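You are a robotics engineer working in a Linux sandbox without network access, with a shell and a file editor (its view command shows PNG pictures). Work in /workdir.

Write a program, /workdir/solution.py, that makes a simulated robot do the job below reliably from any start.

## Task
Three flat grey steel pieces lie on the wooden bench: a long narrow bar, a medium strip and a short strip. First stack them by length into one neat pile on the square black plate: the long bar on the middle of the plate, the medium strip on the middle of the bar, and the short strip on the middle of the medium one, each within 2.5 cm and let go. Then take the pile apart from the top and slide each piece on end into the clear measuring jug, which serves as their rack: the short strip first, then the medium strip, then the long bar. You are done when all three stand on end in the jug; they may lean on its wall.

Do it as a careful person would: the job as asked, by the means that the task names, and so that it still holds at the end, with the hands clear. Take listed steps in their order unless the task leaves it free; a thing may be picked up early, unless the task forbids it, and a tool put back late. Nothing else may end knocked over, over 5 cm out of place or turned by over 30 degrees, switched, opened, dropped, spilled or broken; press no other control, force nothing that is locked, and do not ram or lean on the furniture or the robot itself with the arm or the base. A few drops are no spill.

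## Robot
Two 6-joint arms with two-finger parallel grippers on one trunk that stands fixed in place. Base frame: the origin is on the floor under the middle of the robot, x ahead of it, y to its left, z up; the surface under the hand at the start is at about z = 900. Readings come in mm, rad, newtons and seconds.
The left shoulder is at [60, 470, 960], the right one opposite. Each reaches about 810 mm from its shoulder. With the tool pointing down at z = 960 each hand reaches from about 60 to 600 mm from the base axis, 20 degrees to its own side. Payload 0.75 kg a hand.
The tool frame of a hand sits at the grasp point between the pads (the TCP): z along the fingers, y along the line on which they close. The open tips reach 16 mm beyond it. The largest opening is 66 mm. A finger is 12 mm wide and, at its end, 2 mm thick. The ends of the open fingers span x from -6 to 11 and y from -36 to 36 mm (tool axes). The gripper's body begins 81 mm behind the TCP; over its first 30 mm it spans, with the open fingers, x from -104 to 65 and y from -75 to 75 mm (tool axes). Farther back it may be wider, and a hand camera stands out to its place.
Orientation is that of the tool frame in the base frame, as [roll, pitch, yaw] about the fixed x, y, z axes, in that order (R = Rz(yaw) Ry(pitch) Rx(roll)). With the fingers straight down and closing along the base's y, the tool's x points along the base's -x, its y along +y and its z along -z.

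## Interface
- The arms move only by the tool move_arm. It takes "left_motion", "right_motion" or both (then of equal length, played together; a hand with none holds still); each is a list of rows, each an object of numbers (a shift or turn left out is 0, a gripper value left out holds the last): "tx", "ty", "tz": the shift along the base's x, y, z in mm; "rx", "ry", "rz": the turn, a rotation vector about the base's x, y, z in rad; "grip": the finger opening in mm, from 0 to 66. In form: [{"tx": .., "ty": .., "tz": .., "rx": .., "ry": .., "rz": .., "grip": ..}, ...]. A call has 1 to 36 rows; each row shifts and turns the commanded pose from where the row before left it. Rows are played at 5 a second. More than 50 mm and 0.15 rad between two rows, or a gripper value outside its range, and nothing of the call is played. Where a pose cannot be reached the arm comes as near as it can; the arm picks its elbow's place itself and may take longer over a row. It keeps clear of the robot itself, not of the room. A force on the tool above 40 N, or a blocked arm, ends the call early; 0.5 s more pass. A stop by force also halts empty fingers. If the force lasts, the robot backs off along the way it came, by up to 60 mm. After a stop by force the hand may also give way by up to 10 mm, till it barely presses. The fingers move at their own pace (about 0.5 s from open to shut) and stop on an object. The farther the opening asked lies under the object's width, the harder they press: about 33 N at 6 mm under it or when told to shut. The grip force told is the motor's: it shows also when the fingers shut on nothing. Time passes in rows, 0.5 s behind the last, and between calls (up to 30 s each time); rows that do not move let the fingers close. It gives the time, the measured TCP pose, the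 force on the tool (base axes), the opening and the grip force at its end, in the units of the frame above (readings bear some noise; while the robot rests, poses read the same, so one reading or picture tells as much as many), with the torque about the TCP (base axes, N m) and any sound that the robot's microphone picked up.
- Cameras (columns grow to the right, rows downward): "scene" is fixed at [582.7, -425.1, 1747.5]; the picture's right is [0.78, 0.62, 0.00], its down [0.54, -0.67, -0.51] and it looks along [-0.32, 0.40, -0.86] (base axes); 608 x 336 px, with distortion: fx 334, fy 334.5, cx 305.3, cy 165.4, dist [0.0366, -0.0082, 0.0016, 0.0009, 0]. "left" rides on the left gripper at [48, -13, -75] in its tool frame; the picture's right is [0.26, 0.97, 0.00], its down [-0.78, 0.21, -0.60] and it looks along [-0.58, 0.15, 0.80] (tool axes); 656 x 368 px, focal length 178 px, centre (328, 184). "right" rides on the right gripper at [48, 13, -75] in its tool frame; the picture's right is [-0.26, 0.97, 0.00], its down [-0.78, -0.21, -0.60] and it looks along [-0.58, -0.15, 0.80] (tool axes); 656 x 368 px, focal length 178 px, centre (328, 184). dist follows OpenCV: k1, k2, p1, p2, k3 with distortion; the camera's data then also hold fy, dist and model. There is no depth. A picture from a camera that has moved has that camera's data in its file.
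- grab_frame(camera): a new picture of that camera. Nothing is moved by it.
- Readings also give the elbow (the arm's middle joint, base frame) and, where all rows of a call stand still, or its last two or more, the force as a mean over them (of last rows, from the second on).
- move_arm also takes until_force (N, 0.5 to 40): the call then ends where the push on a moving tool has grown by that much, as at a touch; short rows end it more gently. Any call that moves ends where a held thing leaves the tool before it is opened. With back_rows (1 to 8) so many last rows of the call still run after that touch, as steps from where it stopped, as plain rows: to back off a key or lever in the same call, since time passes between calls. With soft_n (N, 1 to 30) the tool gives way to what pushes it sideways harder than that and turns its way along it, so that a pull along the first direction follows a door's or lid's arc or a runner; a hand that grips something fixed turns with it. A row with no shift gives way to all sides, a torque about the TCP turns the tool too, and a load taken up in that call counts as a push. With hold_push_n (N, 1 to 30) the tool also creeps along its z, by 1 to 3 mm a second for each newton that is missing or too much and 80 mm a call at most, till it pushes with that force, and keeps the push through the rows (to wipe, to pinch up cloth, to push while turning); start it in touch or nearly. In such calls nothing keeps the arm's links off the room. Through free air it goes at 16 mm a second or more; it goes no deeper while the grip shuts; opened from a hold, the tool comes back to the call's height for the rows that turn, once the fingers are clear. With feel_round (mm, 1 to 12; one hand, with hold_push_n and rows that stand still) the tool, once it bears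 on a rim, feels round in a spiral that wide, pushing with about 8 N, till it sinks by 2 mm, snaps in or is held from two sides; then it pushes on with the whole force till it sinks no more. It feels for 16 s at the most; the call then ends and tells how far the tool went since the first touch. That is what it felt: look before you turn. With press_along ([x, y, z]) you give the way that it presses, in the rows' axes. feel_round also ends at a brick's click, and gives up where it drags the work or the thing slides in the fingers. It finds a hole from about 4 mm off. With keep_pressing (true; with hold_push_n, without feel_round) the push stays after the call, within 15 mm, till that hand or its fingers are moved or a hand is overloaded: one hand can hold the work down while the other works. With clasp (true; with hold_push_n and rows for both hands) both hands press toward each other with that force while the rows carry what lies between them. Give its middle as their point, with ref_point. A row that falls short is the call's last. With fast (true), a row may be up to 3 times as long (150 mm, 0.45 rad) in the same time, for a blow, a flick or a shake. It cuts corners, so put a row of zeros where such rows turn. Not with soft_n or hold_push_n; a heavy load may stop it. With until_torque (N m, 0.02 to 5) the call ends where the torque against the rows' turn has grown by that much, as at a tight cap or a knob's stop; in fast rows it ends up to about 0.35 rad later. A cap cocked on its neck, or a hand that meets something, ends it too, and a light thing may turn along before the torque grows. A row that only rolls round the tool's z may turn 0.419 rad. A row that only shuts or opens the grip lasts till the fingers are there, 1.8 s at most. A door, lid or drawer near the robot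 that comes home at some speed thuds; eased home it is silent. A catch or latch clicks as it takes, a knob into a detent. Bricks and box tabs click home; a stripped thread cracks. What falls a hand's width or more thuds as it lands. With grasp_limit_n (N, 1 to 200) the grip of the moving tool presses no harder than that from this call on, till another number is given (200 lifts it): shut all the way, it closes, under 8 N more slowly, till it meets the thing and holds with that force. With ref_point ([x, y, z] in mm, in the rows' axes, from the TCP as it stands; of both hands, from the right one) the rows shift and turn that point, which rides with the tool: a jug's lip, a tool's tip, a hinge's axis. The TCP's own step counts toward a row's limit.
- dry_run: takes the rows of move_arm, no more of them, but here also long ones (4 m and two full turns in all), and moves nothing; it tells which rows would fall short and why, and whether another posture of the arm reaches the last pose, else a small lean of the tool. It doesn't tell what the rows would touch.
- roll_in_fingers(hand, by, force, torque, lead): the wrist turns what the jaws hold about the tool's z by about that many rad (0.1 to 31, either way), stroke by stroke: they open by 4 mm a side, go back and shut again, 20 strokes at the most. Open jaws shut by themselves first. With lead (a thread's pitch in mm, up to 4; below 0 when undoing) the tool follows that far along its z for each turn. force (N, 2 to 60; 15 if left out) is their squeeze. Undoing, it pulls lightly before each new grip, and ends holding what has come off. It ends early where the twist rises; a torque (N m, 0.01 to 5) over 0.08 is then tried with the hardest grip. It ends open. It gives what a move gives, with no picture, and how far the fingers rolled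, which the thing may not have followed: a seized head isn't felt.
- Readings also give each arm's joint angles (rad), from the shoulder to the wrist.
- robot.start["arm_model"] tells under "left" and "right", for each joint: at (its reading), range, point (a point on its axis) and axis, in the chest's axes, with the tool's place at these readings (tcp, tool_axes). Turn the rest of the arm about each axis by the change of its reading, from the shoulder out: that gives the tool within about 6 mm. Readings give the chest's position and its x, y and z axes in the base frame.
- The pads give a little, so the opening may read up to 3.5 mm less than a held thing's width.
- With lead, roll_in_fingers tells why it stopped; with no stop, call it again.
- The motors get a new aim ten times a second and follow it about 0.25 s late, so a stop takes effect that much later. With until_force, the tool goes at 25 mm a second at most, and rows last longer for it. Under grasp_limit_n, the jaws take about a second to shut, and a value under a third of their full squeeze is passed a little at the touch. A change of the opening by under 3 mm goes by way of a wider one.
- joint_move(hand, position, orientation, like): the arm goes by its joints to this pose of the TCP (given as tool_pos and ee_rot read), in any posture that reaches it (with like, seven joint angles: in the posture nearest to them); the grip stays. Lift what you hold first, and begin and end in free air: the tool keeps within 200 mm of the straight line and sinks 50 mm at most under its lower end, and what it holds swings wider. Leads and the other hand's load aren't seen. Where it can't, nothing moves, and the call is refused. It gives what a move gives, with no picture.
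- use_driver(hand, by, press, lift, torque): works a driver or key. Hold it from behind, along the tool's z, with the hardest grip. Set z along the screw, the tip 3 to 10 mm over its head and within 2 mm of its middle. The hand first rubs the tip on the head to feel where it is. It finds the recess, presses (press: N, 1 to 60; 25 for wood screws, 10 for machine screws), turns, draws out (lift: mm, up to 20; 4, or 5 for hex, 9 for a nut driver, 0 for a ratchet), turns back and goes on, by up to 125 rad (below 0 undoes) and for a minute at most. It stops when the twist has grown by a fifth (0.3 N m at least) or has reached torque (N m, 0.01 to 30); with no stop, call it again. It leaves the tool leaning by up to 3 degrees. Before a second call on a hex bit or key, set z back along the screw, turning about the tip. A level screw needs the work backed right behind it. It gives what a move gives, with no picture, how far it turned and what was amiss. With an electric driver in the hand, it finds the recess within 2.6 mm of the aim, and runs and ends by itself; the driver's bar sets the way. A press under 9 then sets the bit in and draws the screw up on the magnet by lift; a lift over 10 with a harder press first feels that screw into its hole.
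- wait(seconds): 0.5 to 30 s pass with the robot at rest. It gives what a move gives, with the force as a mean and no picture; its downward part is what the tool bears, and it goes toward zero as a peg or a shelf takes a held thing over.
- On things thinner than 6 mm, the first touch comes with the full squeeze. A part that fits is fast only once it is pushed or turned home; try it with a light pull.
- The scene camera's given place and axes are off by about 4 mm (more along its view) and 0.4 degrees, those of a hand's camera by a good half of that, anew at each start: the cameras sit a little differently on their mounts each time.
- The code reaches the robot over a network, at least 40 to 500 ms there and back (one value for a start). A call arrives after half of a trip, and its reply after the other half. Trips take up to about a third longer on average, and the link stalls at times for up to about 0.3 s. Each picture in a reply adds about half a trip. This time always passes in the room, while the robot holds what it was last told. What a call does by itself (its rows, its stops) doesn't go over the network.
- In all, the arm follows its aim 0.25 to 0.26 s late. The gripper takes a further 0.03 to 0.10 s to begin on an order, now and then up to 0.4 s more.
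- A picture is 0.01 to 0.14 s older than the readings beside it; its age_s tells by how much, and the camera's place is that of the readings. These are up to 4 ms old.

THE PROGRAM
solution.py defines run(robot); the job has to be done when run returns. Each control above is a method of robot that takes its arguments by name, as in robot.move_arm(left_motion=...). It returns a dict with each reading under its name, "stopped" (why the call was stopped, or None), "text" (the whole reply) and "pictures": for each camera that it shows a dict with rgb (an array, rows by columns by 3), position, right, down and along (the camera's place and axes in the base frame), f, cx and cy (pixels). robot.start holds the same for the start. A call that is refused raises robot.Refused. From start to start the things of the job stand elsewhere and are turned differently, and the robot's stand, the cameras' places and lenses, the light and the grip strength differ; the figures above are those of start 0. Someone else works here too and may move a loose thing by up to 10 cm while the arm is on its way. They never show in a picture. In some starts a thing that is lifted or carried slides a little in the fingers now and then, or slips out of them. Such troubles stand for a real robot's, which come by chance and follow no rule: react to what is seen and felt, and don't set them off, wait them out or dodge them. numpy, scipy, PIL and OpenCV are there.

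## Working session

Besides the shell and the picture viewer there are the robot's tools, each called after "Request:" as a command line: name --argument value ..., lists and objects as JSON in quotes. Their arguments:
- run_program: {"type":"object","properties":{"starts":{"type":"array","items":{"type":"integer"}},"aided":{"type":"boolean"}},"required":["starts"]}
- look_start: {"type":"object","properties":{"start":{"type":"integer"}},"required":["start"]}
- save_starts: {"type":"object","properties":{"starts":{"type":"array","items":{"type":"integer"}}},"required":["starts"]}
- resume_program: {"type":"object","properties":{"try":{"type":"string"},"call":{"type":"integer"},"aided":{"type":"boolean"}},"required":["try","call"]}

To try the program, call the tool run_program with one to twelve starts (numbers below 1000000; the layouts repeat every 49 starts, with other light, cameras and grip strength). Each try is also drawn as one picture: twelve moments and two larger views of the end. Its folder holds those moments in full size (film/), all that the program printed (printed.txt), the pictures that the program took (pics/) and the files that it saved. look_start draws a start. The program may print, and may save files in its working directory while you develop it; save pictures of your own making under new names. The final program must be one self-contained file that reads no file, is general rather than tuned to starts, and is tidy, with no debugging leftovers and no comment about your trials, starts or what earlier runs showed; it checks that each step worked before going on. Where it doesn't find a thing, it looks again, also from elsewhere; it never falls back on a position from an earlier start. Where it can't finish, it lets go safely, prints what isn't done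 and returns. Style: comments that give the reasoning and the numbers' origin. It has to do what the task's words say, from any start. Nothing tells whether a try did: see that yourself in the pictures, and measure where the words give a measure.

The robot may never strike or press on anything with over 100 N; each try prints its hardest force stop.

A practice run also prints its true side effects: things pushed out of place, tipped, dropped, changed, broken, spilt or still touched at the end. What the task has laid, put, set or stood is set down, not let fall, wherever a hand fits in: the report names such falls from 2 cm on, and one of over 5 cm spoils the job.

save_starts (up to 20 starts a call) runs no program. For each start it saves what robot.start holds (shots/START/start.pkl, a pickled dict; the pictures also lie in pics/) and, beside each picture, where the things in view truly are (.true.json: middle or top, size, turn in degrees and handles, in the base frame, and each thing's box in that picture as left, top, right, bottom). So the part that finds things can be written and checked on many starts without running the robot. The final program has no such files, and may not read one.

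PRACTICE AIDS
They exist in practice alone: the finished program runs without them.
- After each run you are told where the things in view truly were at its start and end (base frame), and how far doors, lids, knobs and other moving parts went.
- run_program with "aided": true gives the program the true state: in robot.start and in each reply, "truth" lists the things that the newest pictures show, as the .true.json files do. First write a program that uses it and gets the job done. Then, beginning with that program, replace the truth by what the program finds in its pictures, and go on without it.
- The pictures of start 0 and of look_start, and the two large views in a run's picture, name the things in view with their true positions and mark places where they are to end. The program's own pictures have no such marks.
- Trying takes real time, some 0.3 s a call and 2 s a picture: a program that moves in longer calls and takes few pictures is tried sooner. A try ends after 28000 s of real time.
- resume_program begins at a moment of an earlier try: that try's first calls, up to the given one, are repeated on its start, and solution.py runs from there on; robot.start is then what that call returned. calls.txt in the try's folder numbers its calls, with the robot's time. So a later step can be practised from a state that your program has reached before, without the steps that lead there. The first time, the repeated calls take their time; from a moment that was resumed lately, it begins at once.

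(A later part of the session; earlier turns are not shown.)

```bash
cd /workdir; sed -n 520,620p src/p4.py; cat src/devhook.py
```

```text
        if not self.racked or planner.best_swing(self.racking[0], name, self.racking[1])[0] > LIMIT:
            self.racking = self.choose_racking()
        (side, yaw), offset = self.racking, planner.end_offset(name)
        if not self.relay(name, lambda spots: planner.grips(side, name, spots, BENCH, offset)[1].min((-2, -1)),
                          planner.picks(side, name, offset)[1].min()):
            self.pick(side, name, offset)
            self.stand_up(self.hands[side], planner.best_swing(side, name, yaw)[1])
            self.slide_in(self.hands[side], yaw)
        return False

    def slide_in(self, hand, yaw):
        """Stand the hanging piece on the jug's floor and let go of it."""
        world, planner, name, views, seen = self.world, self.planner, hand.held.name, [], set()
        for _ in range(5):
            cost, lean = planner.slide_in(hand.side, hand.held, yaw)
            if cost > 2 * LIMIT:
                raise Stuck("the jug stands out of reach")

            def way(height):
                return planner.in_jug(hand.held, yaw, JUG_FLOOR + height, lean)

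            hand.travel(way(ENTRY))
            place = world.place(JUG)
            seen |= self.overview([JUG])
            if not seen:  # from here the hand's camera cannot see the jug
                seen = self.inspect(hand.side, place, [JUG], views)
                continue
            if length((world.place(JUG) - place)[:2]) > 8:
                continue
            hand.gauge(hand.picture())
            hand.settle(way(ENTRY), 3.0)
            # It takes some 20 N to wedge the foot in between the wall and the foot of the piece before.
            touch = hand.lower(way, hand.held.foot, 22.0, 10.0 if self.racked else 3.5)
            way_out = way(np.linspace(-22.0 if touch is None else touch, ENTRY, 60))
            if touch is not None and touch < 25:
                return self.leave_jug(hand, way_out[:40])
            hand.follow(way_out, 15.0)
        raise Stuck(f"the {name} does not go into the jug")

    def leave_jug(self, hand, way_out):
        name, hand.held = hand.held.name, None
        self.racked.append(name)
        # Within the rim the fingers have room to open by 3 mm a side.
        hand.grip(SIZE[name][1] + (20 if name == BAR else 6))
        hand.follow(way_out, 12.0)
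        hand.grip(OPEN)
        if name == BAR:
            self.planner.jug_top = JUG_FLOOR + SIZE[BAR][0]

    # -- when something goes wrong

    def free_hands(self):
        """Get the hands clear of what they are at, and lay down what they hold."""
        for hand in self.hands.values():
            if not hand.held and self.planner.floor_room(hand.pose, None) < 20:
                hand.grip(OPEN)
            if self.planner.floor_room(hand.pose, hand.held) < 20:
                hand.back_off()
            if hand.held:
                self.lay_down(hand, self.planner.free_spots(hand.held.name, hand.pose[:3, 3]))
            hand.grip(OPEN)

    def persist(self, step):
        """Repeat a step until it reports that it is finished, taking stock after each mishap."""
        mishaps, trouble = 0, None
        for _ in range(4 * ATTEMPTS):
            try:
                if trouble:
                    self.free_hands()
                    self.take_stock()
                    self.study_jug()
                    trouble = None
                if step():
                    return
            except Stuck as stuck:
                mishaps, trouble = mishaps + 1, stuck
                print(f"Trying again: {stuck}.")
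                if mishaps == ATTEMPTS:
                    break
        raise trouble or Stuck("the pieces keep having to be moved")

    def do(self):
        for step in (self.survey, self.build_pile, self.rack_next):
            self.persist(step)
        self.use(None)


def run(robot):
    job = Job(robot)
    try:
        job.do()
        print("Done: the pile was built, and all three pieces stand in the jug.")
    except Stuck as stuck:
        print(f"Given up: {stuck}.")


# ---- practice logging (not part of the final file)
import pickle as _pk, time as _tm, traceback as _tb, copy as _cp
np.set_printoptions(precision=1, suppress=True, linewidth=220)
_TN={BAR:'sawn flat bar',MEDIUM:'long butt strip',SHORT:'short butt strip',PLATE:'scaly cover plate',JUG:'water jug'}
_L=dict(calls=[],looks=[],lines=[],T={},clock=0.,job=None)
def _log(*a): _L['lines'].append(f"[{len(_L['calls']):3d} {_L['clock']:5.0f}] "+' '.join(str(x) for x in a))
def _tplace(n):
    t=_L['T'][_TN[n]];c=np.array(t['centre'],float);a=np.radians(t['yaw'])
    if n==JUG:c=c-14.5*heading(a)
    return np.array([c[0],c[1],a])
def _errs(w):
    return ' '.join(f"{n[:3]}{(lambda d:np.r_[d[:2],wrap(d[2],np.pi/(2 if n==PLATE else 1))/DEG*(n!=JUG)])(w.place(n)-_tplace(n))}" for n in w.lying if _TN[n] in _L['T'])
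class _Robot:
    def __init__(s,r): s._r=r;s.start=r.start;s.Refused=r.Refused;s._note(r.start)
    def _note(s,rep):
        for t in rep.get('truth') or []: _L['T'][t['name']]=t
        _L['clock']=rep.get('clock',_L['clock'])
    def __getattr__(s,k):
        def f(**kw):
            rep=getattr(s._r,k)(**kw);s._note(rep)
            _L['calls'].append((k,kw,{a:b for a,b in rep.items() if a not in('pictures',)}))
            if rep.get('stopped'): _log('STOPPED',rep['stopped'][:90])
            return rep
        return f
def _snap(w):
    c=_cp.copy(w);c.loads={k:_hd(v) for k,v in w.loads.items()};return _pk.loads(_pk.dumps({k:v for k,v in c.__dict__.items() if k!='arms'}))
def _hd(h): return None if h is None else (h.name,float(h.swing),float(h.ahead),float(h.above))
_pi=Picture.__init__
def _pinit(s,source,data,opening=OPEN,held=None): _pi(s,source,data,opening,held);s.data=dict(data)
Picture.__init__=_pinit
_st,_rl,_ga,_rf=World.study,World.relocate,World.gauge,World.refine
def _study(w,pic,wanted):
    e=dict(kind='study',source=pic.source,data=pic.data,opening=pic.opening,held=_hd(pic.held),wanted=list(wanted),before=_snap(w),T=dict(_L['T']),call=len(_L['calls']));_L['looks'].append(e)
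    _L['sc']=[];_L['found']={};t0=_tm.process_time();c0=w.camera(pic);seen=_st(w,pic,wanted);e['after']=_snap(w)
    _log(f"  look#{len(_L['looks'])-1}",pic.source,'cam',(w.camera(pic)-c0)[:3,3],'conf',','.join(sorted((n or 'f')[:3] for n in _L['found'])),' '.join(_L['sc']),'seen',','.join(sorted(n[:3] for n in seen)),_errs(w),'H%d'%w.handle_bearings().sum(),'%.1fs'%(_tm.process_time()-t0))
    return seen
def _relocate(w,pic,n):
    r=_rl(w,pic,n);d=w.place(n)-r[1];_L['sc'].append(f"{n[:3]}={r[0]:.2f}"+(f"/{length(d[:2]):.0f}" if n in w.lying else ''));return r
def _refine(w,pic,st):
    f=_rf(w,pic,st);_L['found']=f;return f
def _gauge(w,pic,held,sw):
    _L['looks'].append(dict(kind='gauge',source=pic.source,data=pic.data,opening=pic.opening,held=_hd(held),before=_snap(w),T=dict(_L['T']),call=len(_L['calls'])))
    h=_ga(w,pic,held,sw);T=w.tool(pic);t=_L['T'].get(_TN[held.name]);g=h or held
    _log(f"  gauge#{len(_L['looks'])-1} {'ok' if h else 'FAILED'} tilt {yaw_and_tilt(T)[1]/DEG:.0f} swing {held.swing/DEG:.0f}->{g.swing/DEG:.1f} ahead {held.ahead:.0f}->{g.ahead:.1f} above {g.above:.1f}",*(('true hang',round(90-t['tilt'],1),'err',(T@g.frame)[:3,3]-t['centre']) if t else ()))
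    return h
World.study,World.relocate,World.gauge,World.refine=_study,_relocate,_gauge,_refine
def _short(x):
    if isinstance(x,Hand): return x.side
    if isinstance(x,np.ndarray) and x.shape==(4,4): return f"{np.round(x[:3,3])} yt{np.round(np.array(yaw_and_tilt(x))/DEG)}"
    if callable(x) or isinstance(x,np.ndarray) and x.size>4: return ''
    if isinstance(x,float): return f'{x:.2f}'
    return str(x)
def _wrap(cls,name,after=None):
    f=getattr(cls,name)
    def g(s,*a,**k):
        if after is None: _log(name,getattr(s,'side',''),*map(_short,a))
        r=f(s,*a,**k)
        if after: _log(after(s,a,r))
        return r
    setattr(cls,name,g)
for _n in('pick','put','stand_up','lay_down','slide_in','leave_jug','take_stock','let_go','free_hands'): _wrap(Job,_n)
def _true(s):
    t=s.held and _L['T'].get(_TN[s.held.name]);return f" held err {(s.pose@s.held.frame)[:3,3]-t['centre']} tilt {t['tilt']} z {t['foot_top_z']}" if t else ''
_wrap(Hand,'travel',lambda s,a,r:f"  travel {s.side} {_short(a[0])} off {(s.pose-a[0])[:3,3]} room {s.planner.room(s.side,s.pose,s.width,s.held):.0f} el {s.angles[2]/DEG:.0f}"+_true(s))
_wrap(Hand,'lower',lambda s,a,r:f"  lower -> {r if r is None else round(r,1)} off {(s.pose-a[0](0.))[:3,3]} el {s.angles[2]/DEG:.0f}"+_true(s))
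_wrap(Hand,'grip',lambda s,a,r:f"  grip {a} -> {s.width}"+_true(s))
_wrap(Planner,'relay',lambda s,a,r:f"  relay? {a[0]} {[_short(x) for x in r]}")
_wrap(Job,'choose_racking',lambda s,a,r:f"racking {r[0]} {r[1]/DEG:.0f}")
_run=run
def run(robot):
    import builtins
    global print
    def print(*a): builtins.print(f"[{_L['clock']:.0f}]",*a);_log('PRINT',*a)
    t0=_tm.process_time()
    try: _run(_Robot(robot))
    except Exception: print(_tb.format_exc())
    finally:
        if _L['T']: builtins.print('END',*[(n[:3],_L['T'][_TN[n]]['tilt'],_L['T'][_TN[n]]['foot_top_z'][0],int(length((np.array(_L['T'][_TN[n]]['centre'])-_tplace(JUG))[:2]))) for n in PIECES])
        builtins.print('calls',len(_L['calls']),'looks',len(_L['looks']),'cpu %.0f'%(_tm.process_time()-t0))
        open('log.txt','w').write('\n'.join(_L['lines'])+'\n')
        _pk.dump(dict(start={k:v for k,v in robot.start.items()},calls=_L['calls'],looks=_L['looks']),open('log.pkl','wb'))
```

```bash
cd /workdir; cat src/p3.py
```

```text
# ---------------------------------------------------------------------------------- planning

# Costs are counted so that LIMIT is what cannot be done, and a second handling costs RELAY.
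LIMIT, RELAY = 100.0, 40.0
TILTS = np.arange(-20, 46, 5) * DEG
HOVER = 45.0  # how far back along the fingers the hand stops for a last look
# The pieces are 8 or 10 thick; on a pile the fingertips stay this far above the one below.
SPARE = 2.3
# How far from its end a piece is pinched to let it swivel. More is safer against slipping, but the
# fingers then go deeper into the jug, and the weight has less leverage.
INSET = {SHORT: 20.0, MEDIUM: 28.0, BAR: 55.0}
HANG = 15 * DEG  # how far short of the vertical the pads' friction leaves a piece that hangs
# Where a piece's foot and the pinch on it go, from the jug's axis away from the hand. Down the middle
# the fingers have most room, and at this lean each piece settles against the far wall. The foot of
# the next one slides down its face, swivelling in the fingers, so that they come to lean like books.
FOOT, PINCH = -12.0, 8.0
# The gripper's rail, the housing ahead of it, and the camera behind.
HAND_BODY = np.concatenate([block((-25, 25), (-75, 75), (-81, -115), (2, 7, 2)),
                            block((-104, -60), (-25, 25), (-81, -135), (2, 3, 2)),
                            block((42, 65), (-30, 30), (-68, -111), (2, 3, 2))])


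def over(value, easy, limit):
    """A cost that is 0 up to `easy` and reaches LIMIT at `limit`."""
    return LIMIT * np.maximum((value - easy) / (limit - easy), 0) ** 2


def outside(*beyond):
    """The signed distance to a box, from how far a point lies beyond it in each direction."""
    return np.sqrt(sum(np.maximum(b, 0) ** 2 for b in beyond)) + np.minimum(np.maximum.reduce(beyond), 0)


def hand_points(opening):
    z = np.arange(16, -66, -9.0)
    x0, x1, _, y = (np.interp(-z, -FINGER[:, 0], FINGER[:, k]) for k in range(1, 5))
    return np.concatenate([HAND_BODY] + [np.stack([x, side * (opening / 2 + y), z], -1)
                                         for x in (x0, x1) for side in (-1, 1)])


def backed_off(T, distance):
    return shifted(T, -np.asarray(distance)[..., None] * T[..., :3, 2])


def pinch(place, height, flip, tilt, offset):
    """The pose that pinches a piece `offset` ahead of its middle with the fingertips at `height`."""
    yaw = place[..., 2] + flip
    T = hand_pose(place * [1, 1, 0] + heading(yaw) * np.asarray(offset)[..., None], yaw, tilt, Held.TIPS)
    return shifted(T, UP * (height - tip_height(T))[..., None])


class Planner:
    """Chooses grips, places and ways by what they cost in reach and in room around the jug."""

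    def __init__(self, world):
        self.world = world
        self.random = np.random.default_rng(0)
        self.bare = None  # where the bench is free, in squares of 10 mm
        self.jug_top = JUG_RIM  # or that of the bar, once it stands in it

    # -- single poses

    def jug_distance(self, points, hollow=False):
        world = self.world
        if JUG not in world.lying:  # not found yet: keep above the height of its rim
            return outside(points[..., 2] - JUG_RIM, 200 - points[..., 0])
        x, y, z = np.moveaxis(points - world.frame(JUG)[:3, 3], -1, 0)
        radius = np.hypot(x, y)
        wall = radius - jug_radius(np.minimum(z, JUG_RIM))
        distance = outside(np.abs(wall + WALL / 2) - WALL / 2 if hollow else wall, z - self.jug_top)
        aside = np.abs(wrap(BEARINGS[:, None] - BEARINGS[world.handle_bearings()])).min(1)
        index = np.round(np.arctan2(y, x) / BEARINGS[1]).astype(int)
        for half_turns, reach, low, high in ((0, HANDLE_REACH, 930, 1041), (1, SPOUT_REACH, 1025, JUG_RIM)):
            k = (index + half_turns * len(BEARINGS) // 2) % len(BEARINGS)
            out = radius * np.cos(aside)[k]
            distance = np.minimum(distance, outside(np.maximum(out - reach, RIM_RADIUS - out),
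                                                    radius * np.sin(aside)[k] - 12, np.maximum(z - high, low - z)))
        return distance

    def room(self, side, T, opening, held=None, hollow=False):
        """The least distance of the hand, its load and the arm from the jug."""
        arm = self.world.arms[side]
        points = hand_points(opening)
        if held:
            points = np.concatenate([points, carry(held.frame, body(held.name, (9, 2, 1)))])
        wrist, elbow = arm.wrist(T)[..., None, :], arm.elbow(arm.joints(T))[..., None, :]
        links = np.concatenate([wrist + np.linspace(0, 1, 9)[:, None] * (elbow - wrist),
                                wrist + np.array([[35.0], [70.0]]) * T[..., None, :3, 2],
                                elbow + np.array([[0.15], [0.3], [0.45]]) * (arm.shoulder - elbow)], -2)
        return np.minimum(self.jug_distance(carry(T, points), hollow).min(-1),
                          self.jug_distance(links).min(-1) - 38)  # the links' radius

    def strain(self, side, T):
        """The cost of coming near a joint's stop, a straight wrist or a straight elbow.

        With the elbow bent by under 45 degrees, friction alone reads as nearly the 40 N that stop a move.
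        """
        arm = self.world.arms[side]
        _, rise, elbow, roll, bend, spin = np.moveaxis(self.world.joints(side, T), -1, 0) / DEG
        to_wrist = arm.wrist(T) - arm.shoulder
        return (over(rise, 18, 10.5) + over(elbow, 52, 20) + over(elbow, 135, 155)
                + over(length(to_wrist), arm.upper + arm.fore - 5, arm.upper + arm.fore + 15)
                + over(length(to_wrist[..., :2]), 150, 80) + over(bend, 28, 12) + over(bend, 114, 125)
                + over(np.abs(roll), 110, 160) + over(np.abs(spin), 120, 168))

    def cost(self, side, T, opening, held=None, hollow=False, room=28.0):
        cost = np.array(self.strain(side, T))
        near = cost < 4 * LIMIT  # the rest is out of the question anyway
        cost[near] += over(self.room(side, T[near], opening, held, hollow), room, -5 if hollow else 2)
        if held:  # the pads hold 0.09 N m or more, which is the bar's weight 18 mm off them
            cost += over(length((T[..., :3, :3] @ (held.frame[:3, 3] - Held.TIPS))[..., :2]), 14, 40)
        return cost

    # -- grips and places

    def tip_level(self, name):
        """The height that the fingertips go down to beside a piece."""
        under = self.world.lying[name][0]
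        return under if under < BENCH + 0.5 else under + SPARE

    def finger_room(self, name, T):
        """How much free space lies beside a piece where the fingers come down, on either side."""
        along, side, gap = grid([-14, 0, 12], [1, -1], np.arange(1, 25))
        yaw = yaw_and_tilt(T)[0]
        points = carry(pose(turn(2, yaw), carry(T, Held.TIPS[None])[..., 0, :]),
                       np.stack([along, side * (SIZE[name][1] / 2 + gap), 0 * gap], -1))
        free = self.world.ground(points, [name]) < self.tip_level(name) + 0.5
        return np.cumprod(free.reshape(yaw.shape + (3, 2, 24)).all(-3), -1).sum(-1)

    def grips(self, side, name, places, height, offset):
        """The poses and costs of pinching a piece at `places`: by place, by side and by tilt."""
        T = pinch(np.asarray(places)[..., None, None, :], height, np.array([[0], [np.pi]]), TILTS, offset)
        opening = min(SIZE[name][1] + 16, OPEN)
        cost = np.maximum(self.cost(side, T, opening), self.cost(side, backed_off(T, HOVER), opening))
        # Nearly upright fingers hold best, and the camera sees most.
        return T, cost + ((TILTS - 10 * DEG) / (8 * DEG)) ** 2

    def picks(self, side, name, offset):
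        """Like grips, for a piece as it lies among its neighbours."""
        T, cost = self.grips(side, name, self.world.place(name), self.tip_level(name), offset)
        return T, cost + over(self.finger_room(name, T).min(-1), 17, 5)

    def end_offset(self, name):
        return INSET[name] - SIZE[name][0] / 2

    def crowding(self, name, places, but=()):
        """The cost of laying a piece at `places` for how near it comes to other things."""
        points = carry(pose(turn(2, places[..., 2]), places * [1, 1, 0] + UP * (BENCH + 35)), body(name, (12, 3, 1)))
        cost = over(self.jug_distance(points).min(-1), 25, 3)
        for other in self.world.flat_things([name, *but]):
            cost = cost + over(self.world.gap(other, points).min(-1), 26, 5)
        return cost

    def pile_height(self, name):
        """The height of a piece's underside in the finished pile."""
        return BENCH + SIZE[PLATE][2] + sum(SIZE[n][2] for n in PIECES[:PIECES.index(name)])

    def map_bench(self, picture):
        """Note where the bench is free but for the job's flat things, by a scene picture."""
        points = np.stack(np.meshgrid(np.arange(80) * 10, np.arange(-60, 61) * 10, BENCH, indexing="ij"), -1)[:, :, 0]
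        pixels = picture.pixels(self.world.camera(picture), points)
        wood = (picture.grey(sample(picture.rgb, pixels)) < 0.5) & (sample(picture.blind(None, [], 0), pixels) < 0.2)
        self.bare = wood | (self.world.ground(points, margin=14) > BENCH)

    def free_spots(self, name, near):
        """Places on bare wood, amid the things, where a piece can lie; the nearest first."""
        spots = np.stack(grid(np.arange(320, 621, 30), np.arange(-400, 441, 30), np.arange(0, 180, 30) * DEG), -1)
        spots = spots[self.crowding(name, spots) < 1]
        points = carry(pose(turn(2, spots[:, 2]), spots * [1, 1, 0]), body(name, (9, 3, 1), 12.0))
        x, y = np.round(points[..., 0] / 10).astype(int), np.round(points[..., 1] / 10).astype(int) + 60
        spots = spots[self.bare[x, y].mean(-1) > 0.93]
        if not len(spots):
            raise Stuck(f"there is no room to lay the {name} down")
        return spots[np.argsort(length(spots[:, :2] - near[:2]))[:500]]

    def relay(self, name, onward):
        """The cheapest way to lay a piece on a free spot from which it can go on.

        `onward` gives the cost of going on from places. Returns the cost, the arm,
        the grip's offset and the spot.
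        """
        place = self.world.place(name)
        spots = self.free_spots(name, place)
        centred = {side: self.grips(side, name, spots, BENCH, 0.0)[1].min(-2) for side in self.world.arms}
        # A spot may also serve as the start of one more relay, with the hand at another tilt.
        extra = onward(spots) + np.zeros(len(spots))
        extra = np.minimum.reduce([extra] + [RELAY + (cost + (cost + extra[:, None]).min(0)).min(-1)
                                             for cost in centred.values()])
        extra += length((spots - place)[:, :2]) / 40 + np.abs(wrap(spots[:, 2] - place[2], np.pi)) * 2
        choices = []
        for side in self.world.arms:
            for offset in (0.0, self.end_offset(name)):
                pick = self.picks(side, name, offset)[1].min(-2)
                if pick.min() < 2 * LIMIT:
                    put = self.grips(side, name, spots, BENCH, offset)[1].min(-2) if offset else centred[side]
                    # By its end a piece has to be stood up and laid down again, at any tilt.
                    cost = extra + (put.min(-1) + pick.min() + RELAY if offset else (put + pick).min(-1))
                    choices.append((cost.min(), side, offset, spots[np.argmin(cost)]))
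        return min(choices, key=lambda choice: choice[0], default=(np.inf,))

    def piling(self, side, name, place):
        """The cost of putting a piece on the pile, by the tilt of the hand."""
        return self.grips(side, name, place, self.pile_height(name), 0.0)[1].min(-2)

    def pile_yaw(self):
        """The pile's direction that makes building it and taking it apart cheapest."""
        world = self.world
        places = np.stack(grid(*world.place(PLATE)[:2, None], np.arange(0, 180, 6) * DEG), -1)
        total = self.crowding(BAR, places, [PLATE])
        racking = {side: self.rack_yaw(side)[0] for side in world.arms}
        for name in PIECES:
            height = self.pile_height(name)
            pick = {side: self.picks(side, name, 0.0)[1].min(-2) for side in world.arms}
            put = {side: self.piling(side, name, places) for side in world.arms}
            any_put = np.minimum.reduce([cost.min(-1) for cost in put.values()])
            relayed = RELAY + min(min(cost.min() for cost in pick.values()), LIMIT) + any_put
            total += np.minimum.reduce([(pick[side] + put[side]).min(-1) for side in world.arms] + [relayed])
            for side in world.arms:
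                end = self.grips(side, name, places, height + SPARE, self.end_offset(name))[1].min((-2, -1))
                racking[side] = racking[side] + np.minimum(end, RELAY + any_put)
        return places[np.argmin(total + np.minimum.reduce(list(racking.values()))), 2]

    # -- standing a piece up and into the jug

    @staticmethod
    def arc(grip, reach, share, tilt):
        """Poses that raise a pinched end until the piece hangs, while the hand tilts to `tilt`.

        With `share` 1 the hand swings about the far end, `reach` away; with less, that end
        slides along. The last two of the twelve poses lift it off.
        """
        yaw, first = yaw_and_tilt(grip)
        part = np.arange(1, 13) / 12
        angle = np.minimum(part * 1.2, 1) * 65 * DEG
        height = reach * np.sin(angle) + np.maximum(part * 6 - 5, 0) * (reach * (1 - np.sin(65 * DEG)) + 22)
        ahead = np.asarray(share)[..., None] * reach * (1 - np.cos(angle))
        points = carry(grip, Held.TIPS[None]) + heading(yaw) * ahead[..., None] + UP * height[:, None]
        return hand_pose(points, yaw, first + (np.asarray(tilt)[..., None] - first) * part, Held.TIPS)

    def lift(self, side, name, grip, swing):
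        """The best arc from a grip, which comes as near to the swing wanted as there is room for."""
        share, tilt = grid([0.9, 0.6, 0.3, 0, -0.4], np.linspace(yaw_and_tilt(grip)[1], swing + HANG, 5))
        arcs = self.arc(grip, SIZE[name][0] - INSET[name], share, tilt)
        cost = self.cost(side, arcs, SIZE[name][1]).mean(-1) + 8 * (0.9 - share) + 6 * np.abs(swing + HANG - tilt)
        return arcs[np.argmin(cost)]

    def retilt(self, side, T, held, tilt):
        """A pose near T, as high or higher, in which the hand can take on this tilt."""
        ahead, aside, higher, turned = grid([-60, 0, 50, 100], [-60, 0, 60], [0, 40, 80, 130], np.arange(-3, 4) * 15 * DEG)
        yaw = yaw_and_tilt(T)[0]
        shift = np.stack([ahead, aside, higher], -1)
        poses = hand_pose(carry(T, Held.TIPS[None]) + shift @ turn(2, yaw).T, yaw + turned, tilt, Held.TIPS)
        hanging = Held(held.name, tilt - HANG, held.ahead, held.above)
        cost = self.cost(side, poses, SIZE[held.name][1], hanging, room=40) + length(shift) / 10 + np.abs(turned) * 10
        return poses[np.argmin(cost)]

    def in_jug(self, held, yaw, height, entry_lean):
        """Poses that have a hanging piece's foot at these heights on its way into the jug."""
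        lean = (PINCH - FOOT) / (SIZE[held.name][0] - INSET[held.name])
        part = np.clip((np.asarray(height) - JUG_FLOOR) / (JUG_RIM + 25 - JUG_FLOOR), 0, 1)
        points = self.world.frame(JUG)[:3, 3] + heading(yaw) * FOOT + UP * np.asarray(height)[..., None]
        return hand_pose(points, yaw, held.swing - lean - (entry_lean - lean) * part, held.foot)

    def slide_in(self, side, held, yaw):
        """The cost of sliding a hanging piece into the jug, and the lean at which it enters.

        Far from the shoulder the hand cannot get high enough over the jug, so the foot goes first.
        """
        entries = np.arange(0, -41, -8) * DEG
        T = self.in_jug(held, np.asarray(yaw)[..., None, None], np.linspace(JUG_FLOOR, JUG_RIM + 30, 5), entries[:, None])
        cost = self.cost(side, T, SIZE[held.name][1] + 6, held, hollow=True, room=12).max(-1) - entries * 25
        return cost.min(-1), entries[np.argmin(cost, -1)]

    def best_swing(self, side, name, yaw):
        """The swing at which a piece goes into the jug best, and the cost of that."""
        swings = np.arange(20, 66, 5) * DEG
        cost = np.array([self.slide_in(side, Held(name, s, -self.end_offset(name), 0.0), yaw)[0] + s * 20 for s in swings])
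        return cost.min(0), swings[np.argmin(cost, 0)]

    def rack_yaw(self, side):
        """The cost of racking all three with this arm, and the hand's heading for it."""
        yaws = self.world.arms[side].bearing(self.world.place(JUG)) + np.arange(-4, 5) * 12 * DEG
        cost = sum(self.best_swing(side, name, yaws)[0] for name in PIECES) + np.abs(np.arange(-4, 5))
        return cost.min(), yaws[np.argmin(cost)]

    # -- viewpoints and ways

    def floor_room(self, T, held):
        """How high the fingertips and their load are over the flat things."""
        points = FINGERTIP[2:4] if not held else np.concatenate([FINGERTIP[2:4], carry(held.frame, body(held.name, (3, 2, 1)))])
        points = carry(T, points)
        return (points[..., 2] - self.world.ground(points, margin=45)).min(-1)

    @staticmethod
    def astray(T, held):
        """The cost of leaving the bench's middle, for the robot's mast or for the clutter at the back."""
        if not held:
            return over(length(T[..., :2, 3]), 240, 130)
        points = carry(T @ held.frame, body(held.name, (3, 1, 1)))
        return over(points[..., 1, 0], 320, 120) + over(points[..., 0].max(-1), 660, 860)

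    def viewpoint(self, side, point, held, opening, avoid=()):
        """A pose from which the hand's camera sees `point`, unlike the views in `avoid`."""
        arm = self.world.arms[side]
        # The fingers hide the picture's lower half, and a load its middle.
        distance, aside, turned, tilt = grid([230, 280, 340, 420], np.array([-35, 35] if held else [-30, 0, 30]) * DEG,
                                             np.arange(-2, 3) * 22 * DEG, np.arange(-10, 51, 10) * DEG)
        sight = np.stack([-0.17 * np.cos(aside), np.sin(aside), np.cos(aside)], -1)
        T = hand_pose(point, arm.bearing(point) + turned, tilt, arm.mount[:3, 3] + sight * distance[:, None])
        cost = (self.cost(side, T, opening, held, room=60) + over(self.floor_room(T, held), 50, 15) + self.astray(T, held)
                + distance / 40 + np.abs(aside) * 4 + np.abs(turned) * 4 + (tilt / (20 * DEG)) ** 2)
        for other in avoid:
            cost += 40 * np.exp(-(length(T[:, :3, 3] - other[:3, 3]) / 150) ** 2)
        best = np.argmin(cost)
        return T[best] if cost[best] < LIMIT else None

    def route(self, side, start, goal, held, opening):
        """A smooth way from one pose to another, as closely spaced poses.

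        It is a Bezier curve in radius, bearing and height about the shoulder, and in the hand's
        yaw and tilt. Its three inner points are found by trying ever smaller random changes.
        """
        arm = self.world.arms[side]

        def polar(T):
            yaw, tilt = yaw_and_tilt(T)
            bearing = arm.bearing(T[:3, 3])
            return np.array([length((T[:3, 3] - arm.shoulder)[:2]), bearing, T[2, 3], wrap(yaw - bearing), tilt])

        ends = np.array([polar(start), polar(goal)])

        def curve(inner, count):
            t = np.linspace(0, 1, count)[:, None]
            weights = np.array([1, 4, 6, 4, 1]) * t ** np.arange(5) * (1 - t) ** np.arange(4, -1, -1)
            radius, bearing, z, spin, tilt = np.moveaxis(weights[:, 1:4] @ inner + weights[:, ::4] @ ends, -1, 0)
            points = arm.shoulder * [1, 1, 0] + heading(bearing) * radius[..., None] + UP * z[..., None]
            return hand_pose(points, bearing + spin, tilt)

        def trouble(T):
            return (self.cost(side, T, opening, held, room=60) + over(self.floor_room(T, held), 32, 2)
                    + self.astray(T, held))

        def price(inner):
            T = curve(inner, 24)
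            steps, cost = strides(T), trouble(T)
            along = 1 + np.minimum(cost[..., 1:] + cost[..., :-1], 5000) / 12
            if held:  # and low, in case it slips
                along = along + np.maximum(T[..., 1:, 2, 3] - max(ends[:, 2]), 0) / 200
            return (steps * along).sum(-1) + cost.max(-1)

        straight = ends[0] + np.array([[0.25], [0.5], [0.75]]) * (ends[1] - ends[0])
        best = straight
        if trouble(curve(straight, 24)).max() > 3 and apart(start, goal) > 30:
            size = np.array([90, 0.12, 90, 0.25, 0.25])
            higher, nearer, tilted = grid([0, 60, 150, 250, 380], [0, -100, -220, 120], [0, 0.35])
            tried = straight + np.stack([nearer, 0 * higher, higher, 0 * higher, tilted], -1)[:, None]
            for scale in (1, 0.8, 0.6, 0.45, 0.3, 0.2, 0.12):
                elite = tried[np.argsort(price(tried))[:4]]
                tried = np.concatenate([elite, np.repeat(elite, 20, 0) + scale * size * self.random.normal(size=(80, 3, 5))
                                        * (self.random.random((80, 3, 5)) < 0.5)])
            best = tried[np.argmin(price(tried))]
        way = curve(best, 401)
        cost = trouble(way[::5])
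        if cost.max() > 1.3 * max(cost[0], cost[-1], LIMIT):
            raise Stuck(f"the {side} arm has no free way")
        return way
```

```bash
cd /workdir; sed -n 1,340p src/p2.py
```

```text
# ------------------------------------------------------------------------------------ seeing

# Scores of a search: enough to confirm a thing where it was expected, and to take it to be elsewhere.
LIKELY, SURE = 0.45, 0.7


def sample(image, pixels):
    """The image's values at pixels (..., 2), interpolated."""
    flat = np.asarray(pixels, np.float32).reshape(-1, 2)
    padded = np.zeros((-(-max(len(flat), 1) // 1024) * 1024, 2), np.float32)  # OpenCV wants short rows
    padded[:len(flat)] = flat
    values = cv2.remap(image, padded.reshape(-1, 1024, 2), None, cv2.INTER_LINEAR,
                       borderMode=cv2.BORDER_REPLICATE)
    return values.reshape(len(padded), -1)[:len(flat)].reshape(pixels.shape[:-1] + image.shape[2:])


def tint(rgb):
    return np.log((rgb[..., 0] + 4) / (rgb[..., 2] + 4))


def shade(rgb):
    return np.log(rgb.mean(-1) + 10)


class Picture:
    """One picture, with the hand's pose, opening and load if a hand's camera took it."""

    def __init__(self, source, data, opening=OPEN, held=None):
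        self.source, self.opening, self.held = source, opening, held
        self.told = camera_pose(data)
        self.focal = np.array([data["f"], data.get("fy", data["f"])], float)
        self.centre = np.array([data["cx"], data["cy"]], float)
        self.distortion = data.get("dist")
        self.rgb = cv2.GaussianBlur(np.asarray(data["rgb"], np.float32), (0, 0), 0.6)
        self.wood = 0.0

    def pixels(self, camera, points):
        local = (points - camera[:3, 3]) @ camera[:3, :3]
        # Points behind the camera or far to its side land well outside the picture.
        xy = local[..., :2] / np.maximum(local[..., 2:], 0.02 * length(local)[..., None])
        if self.distortion is not None:
            k1, k2, p1, p2, k3 = self.distortion
            x, y = xy[..., 0], xy[..., 1]
            r2 = np.minimum(x * x + y * y, 1.5)
            gain = 1 + r2 * (k1 + r2 * (k2 + r2 * k3))
            xy = np.stack([x * gain + 2 * p1 * x * y + p2 * (r2 + 2 * x * x),
                           y * gain + 2 * p2 * x * y + p1 * (r2 + 2 * y * y)], -1)
        return xy * self.focal + self.centre

    def blind(self, camera, shapes, margin):
        """1 on the picture's border and within `margin` pixels of the convex shapes, else 0."""
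        mask = np.zeros(self.rgb.shape[:2], np.uint8)
        for points in shapes:
            if ((points - camera[:3, 3]) @ camera[:3, 2]).max() > 0:
                cv2.fillConvexPoly(mask, cv2.convexHull(self.pixels(camera, points).astype(np.int32)), 1)
        mask = cv2.dilate(mask, np.ones((2 * margin + 1,) * 2, np.uint8))
        mask[:2] = mask[-2:] = mask[:, :2] = mask[:, -2:] = 1
        return mask.astype(np.float32)

    def grey(self, rgb):
        """0 for wood, 1 for steel, water and the plate.

        Steel may look anything from dark to white, but its tint stays 0.35 to 0.7 under the wood's,
        whatever the light's colour.
        """
        return np.clip((self.wood - tint(rgb) - 0.14) / 0.2, 0, 1)

    def grey_edge(self, inner, outer):
        """1 where something grey ends, either on wood or on another shade of grey."""
        a, b = self.grey(inner), self.grey(outer)
        return a - b + a * b * 0.8 * np.clip(np.abs(shade(outer) - shade(inner)) / 0.25, 0, 1)

    @staticmethod
    def water_edge(inner, outer):
        """Glass greys the wood a little and water more, so any rise of the tint counts."""
        return np.clip((tint(outer) - tint(inner)) / 0.15, -1, 1)

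    @staticmethod
    def black_edge(inner, outer):
        return np.clip((shade(outer) - shade(inner)) / 0.8, 0, 1) * (inner.mean(-1) < 70)

    @staticmethod
    def any_edge(inner, outer):
        return np.clip(np.hypot(shade(outer) - shade(inner), tint(outer) - tint(inner)) / 0.3, 0, 1)

    def snap(self, pixels, normals, reach, contrast, blind):
        """Find short edges near where they are expected, along their normals.

        `pixels` (n, k, 2) lie along each edge. Returns each edge's offset in pixels, its contrast,
        and whether it is in view.
        """
        offsets = np.arange(-reach - 4, reach + 4.01, 0.5)
        probes = pixels[:, None] + offsets[:, None, None] * normals[:, None, None]
        profile = sample(self.rgb, probes).mean(2)
        hidden = sample(blind, probes).max(2) > 0.2
        rows, near = np.arange(len(pixels))[:, None], slice(8, -8)
        # First by the kind of edge, 1.5 px to either side; of equal ones the nearest wins.
        strength = np.where(hidden[:, 4:-12] | hidden[:, 12:-4], 0,
                            contrast(profile[:, 5:-11], profile[:, 11:-5]))
        smooth = cv2.blur(strength.astype(np.float32), (3, 1))
        best = 8 + np.argmax(smooth - 0.2 * np.abs(offsets[near]) / reach, 1)[:, None]
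        # Then to a part of a pixel, where the colour changes fastest from the one side's to the other's.
        mix = np.stack([profile.mean(-1), 2 * (profile[..., 0] - profile[..., 2])], -1)
        change = mix[rows, best + 5] - mix[rows, best - 5]
        around = best + np.arange(-3, 4)
        slope = ((mix[rows, around + 1] - mix[rows, around - 1]) * change).sum(-1)
        weight = np.maximum(slope - 0.5 * slope.max(1, keepdims=True), 0) + 1e-9
        return ((weight * offsets[around]).sum(1) / weight.sum(1), strength[rows, best - 8][:, 0],
                ~hidden[:, len(offsets) // 2 - 5:len(offsets) // 2 + 6].any(1))


class Outline:
    """Short stretches of a thing's edges, in the thing's own frame."""

    def __init__(self, name, lines, contrast, step):
        """`lines` holds each edge's two ends and a direction out of the thing."""
        self.name, self.contrast = name, contrast
        points, outward, edge = [], [], []
        for index, (a, b, out) in enumerate(lines):
            count = max(1, round(length(b - a) / step))
            shares = np.linspace(0, 1, 4 * count + 4)[2:-2].reshape(count, 4, 1)
            points.append(a + shares * (b - a))
            outward += [out] * count
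            edge += [index] * count
        self.points, self.outward, self.edge = np.concatenate(points), np.array(outward), np.array(edge)

    def seen(self, picture, camera, frame):
        """The stretches' pixels and their outward normals in the picture."""
        points = carry(frame, self.points)
        pixels = picture.pixels(camera, points)
        along = pixels[:, -1] - pixels[:, 0]
        normals = along[:, ::-1] * [-1, 1] / (length(along)[:, None] + 1e-9)
        out = picture.pixels(camera, points[:, 0] + self.outward @ frame[:3, :3].T) - pixels[:, 0]
        return pixels, normals * np.sign((out * normals).sum(1))[:, None]


def rectangle(name, heights):
    """The four edges of a flat thing, far end first, at the given heights in its frame."""
    half = np.array(SIZE[name]) / 2
    lines = []
    for out, z in zip(heading(np.arange(4) * np.pi / 2), heights):
        middle, across = out * half + UP * z, np.cross(UP, out) * half
        lines.append((middle - across, middle + across, out))
    return lines


def jug_radius(z):
    return FOOT_RADIUS + (RIM_RADIUS - FOOT_RADIUS) * (z - BENCH) / (JUG_RIM - BENCH)


def ring(radius, z, count=16):
    return heading(np.arange(count) * 2 * np.pi / count) * radius + UP * z


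def water_outline(eye, count):
    """The silhouette of the jug's water for cameras at `eye` (..., 3) from the jug's axis.

    The glass itself hardly shows. Returns points (..., count, 3) and the directions out of it.
    """
    out = ring(1.0, 0.0, count)
    top, foot = ring(jug_radius(WATER_LEVEL) - 2, WATER_LEVEL, count), ring(FOOT_RADIUS, BENCH + 2, count)
    eye = eye[..., None, :]
    shadow = eye + (top - eye) * (eye[..., 2:] - BENCH) / np.maximum(eye[..., 2:] - WATER_LEVEL, 1)
    return np.where(((shadow - foot) * out).sum(-1, keepdims=True) > 0, top, foot), out


class World:
    """Where the things are and how the cameras and arms err, as one Gaussian estimate."""

    def __init__(self, arms):
        self.arms = arms
        # Standard deviations. An arm errs by offsets of its joints (mostly the wrist's), by a
        # shift as a whole, and by a rest that changes as it moves; its camera sits a little off.
        spreads = {"scene": [5.0] * 3 + [0.007] * 3}
        for side in arms:
            spreads[side, "joints"] = [0.015, 0.012, 0.015, 0.05, 0.04, 0.05]
            spreads[side, "shift"] = [8.0] * 3
            spreads[side, "rest"] = [2.0] * 3 + [0.005] * 3
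            spreads[side, "mount"] = [2.3] * 3 + [0.0045] * 3
        spreads.update({name: [1.0] * 3 for name in THINGS})
        ends = np.cumsum([len(s) for s in spreads.values()])
        self.slot = {key: np.arange(end - len(s), end) for (key, s), end in zip(spreads.items(), ends)}
        self.spread = np.concatenate(list(spreads.values()))
        self.state, self.covariance = np.zeros(len(self.spread)), np.diag(self.spread ** 2)
        self.lying = {}      # known things, each after those it lies on: its height and slopes
        self.readings = {}   # each arm's pose as last read
        self.loads = dict.fromkeys(arms)
        self.looked_from = {}
        self.handle_votes = np.zeros(len(BEARINGS))

    # -- poses

    def true_pose(self, side, reading, state=None):
        state, arm = self.state if state is None else state, self.arms[side]
        T = arm.tool(arm.joints(reading) + state[self.slot[side, "joints"]])
        return nudged(shifted(T, state[self.slot[side, "shift"]]), state[self.slot[side, "rest"]])

    def joints(self, side, T):
        """The joint readings at which the hand truly is at the poses T."""
        T = shifted(nudged(T, -self.state[self.slot[side, "rest"]]), -self.state[self.slot[side, "shift"]])
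        return self.arms[side].joints(T) - self.state[self.slot[side, "joints"]]

    def camera(self, picture, state=None):
        state, side = self.state if state is None else state, picture.source
        if side == "scene":
            return nudged(picture.told, state[self.slot[side]])
        mount = self.arms[side].mount
        return (self.true_pose(side, picture.told @ np.linalg.inv(mount), state)
                @ nudged(mount, state[self.slot[side, "mount"]]))

    def tool(self, picture, state=None):
        side = picture.source
        return self.true_pose(side, picture.told @ np.linalg.inv(self.arms[side].mount), state)

    def place(self, name):
        """A thing's x, y and yaw."""
        return self.state[self.slot[name]].copy()

    def frame(self, name, state=None):
        x, y, yaw = (self.state if state is None else state)[self.slot[name]]
        if name == JUG:
            return pose(np.eye(3), [x, y, 0])
        return self.lying_frame(name, (x, y, yaw), self.lying[name])

    @staticmethod
    def lying_frame(name, place, rest):
        R = turn(2, place[2]) @ turn(1, -rest[1]) @ turn(0, rest[2])
        return pose(R, [place[0], place[1], rest[0] + SIZE[name][2] / 2])

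    def flat_things(self, but=()):
        return [name for name in self.lying if name != JUG and name not in but]

    def gap(self, name, points):
        """How far points lie outside a flat thing, seen from above; below 0 inside it."""
        x, y, yaw = self.place(name)
        beyond = np.abs((points[..., :2] - [x, y]) @ turn(2, yaw)[:2, :2]) - np.array(SIZE[name][:2]) / 2
        return length(np.maximum(beyond, 0)) + np.minimum(beyond.max(-1), 0)

    def ground(self, points, but=(), margin=0.0):
        """The height of what lies at, or within `margin` of, the points."""
        height = np.full(points.shape[:-1], BENCH)
        for name in self.flat_things(but):
            top = self.lying[name][0] + SIZE[name][2]
            height = np.where(self.gap(name, points) < margin, np.maximum(height, top), height)
        return height

    def height_at(self, name, point):
        """The height of a flat thing's top over a point."""
        frame = self.frame(name)
        return frame[2, 3] + SIZE[name][2] / 2 - (point - frame[:3, 3])[:2] @ frame[:2, 2] / frame[2, 2]

    def resting(self, name, place):
        """How a flat thing comes to rest there: as low as what lies under it allows."""
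        local = body(name, (23, 5, 1), -2.0)
        heights = self.ground(carry(pose(turn(2, place[2]), [*place[:2], 0]), local), [name])
        if name == PLATE or np.ptp(heights) == 0:
            return np.array([BENCH if name == PLATE else heights[0], 0, 0])
        return linprog([1, 0, 0], -np.c_[np.ones(len(local)), local[:, :2]], -heights, bounds=(None, None)).x

    def put(self, name, place, spread=6.0):
        """Forget where a thing was, and take it to be at `place` within `spread`."""
        slot = self.slot[name]
        self.state[slot] = place
        self.covariance[slot] = self.covariance[:, slot] = 0
        self.covariance[slot, slot] = np.square([spread, spread, spread / 100])
        self.lying[name] = None if name == JUG else self.resting(name, place)

    def lying_on(self, name):
        """The pieces that lie on a flat thing."""
        order = self.flat_things()
        return [other for other in order if name in order[:order.index(other)] and other != PLATE
                and self.lying[other][0] > self.lying[name][0] + 1
                and self.gap(name, carry(self.frame(other), body(other, (12, 3, 1)))).min() < -2]

    # -- what a picture can show

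    def arm_shapes(self, side):
        """Convex shapes that enclose an arm."""
        arm, T = self.arms[side], self.true_pose(side, self.readings[side])
        joints = [arm.shoulder - 60 * UP, arm.elbow(arm.joints(T)), arm.wrist(T)]
        ball = np.concatenate([ring(42, 0, 8), ring(30, 30, 4), ring(30, -30, 4)])
        links = [np.concatenate([a + ball, b + ball]) for a, b in zip(joints, joints[1:])]
        if self.loads[side]:
            links.append(carry(T @ self.loads[side].frame, body(self.loads[side].name)))
        return links + [carry(T, part) for part in (
            block((-30, 30), (-75, 75), (-70, -120)), block((-104, 65), (-28, 28), (-70, -140)),
            block((-45, 45), (-35, 35), (-100, -215)),
            np.concatenate([finger_sections(OPEN, s)[:4].reshape(-1, 3) for s in (-1, 1)]))]

    def blind(self, picture, name, state=None):
        """Where in the picture the robot or other things may hide the named thing."""
        camera = self.camera(picture, state)
        shapes = [s for side in self.arms if side != picture.source for s in self.arm_shapes(side)]
        if picture.source != "scene":
            tool = self.tool(picture, state)
            for side in (-1, 1):
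                sections = carry(tool, finger_sections(picture.opening, side))
                shapes += [np.concatenate(pair) for pair in zip(sections, sections[1:])]
            if picture.held:
                shapes.append(carry(tool @ picture.held.frame, body(picture.held.name, (12, 2, 2), 2.0)))
        mask = picture.blind(camera, shapes, 4)
        shapes = []
        if name != JUG and JUG in self.lying:
            shapes.append(carry(self.frame(JUG, state), np.concatenate(
                [ring(jug_radius(z), z) for z in (BENCH, WATER_LEVEL)])))
        if name == JUG:
            shapes += [carry(self.frame(other, state), body(other)) for other in self.flat_things()]
        shapes += [carry(self.frame(other, state), body(other)) for other in self.lying_on(name)]
        return np.maximum(mask, picture.blind(camera, shapes, 1))

    def outline(self, picture, name):
        eye = np.linalg.inv(self.frame(name))[:3] @ self.camera(picture)[:, 3]
        if name == JUG:
            points, out = water_outline(eye, 24)
            tangents = np.cross(UP, out) * 12
            return Outline(name, list(zip(points - tangents, points + tangents, out)), picture.water_edge, 24)
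        # A piece's sides mirror the wood, so its top ends the grey; the plate is dark all over.
        top = SIZE[name][2] / 2
        heights = [-top if name == PLATE and (eye - a) @ out > 0 else top
                   for a, _, out in rectangle(name, [top] * 4)]
        return Outline(name, rectangle(name, heights), picture.grey_edge, 20)

    @staticmethod
    def fingertips(picture):
        lines = []
        for side in (-1, 1):
            corners = (FINGERTIP + [0, picture.opening / 2, 0]) * [1, side, 1]
            lines += [(corners[k], corners[k + 1], corners[k:k + 2].mean(0) - corners.mean(0)) for k in (0, 2, 3)]
        return Outline(None, lines, picture.black_edge, 12)

    def view(self, picture, outline, state):
        frame = self.frame(outline.name, state) if outline.name else self.tool(picture, state)
        return outline.seen(picture, self.camera(picture, state), frame)

    def sensitivity(self, picture, outlines, state):
        """How the stretches' middles move in the picture with each number of the state."""
        def middles(state):
            camera = self.camera(picture, state)
```

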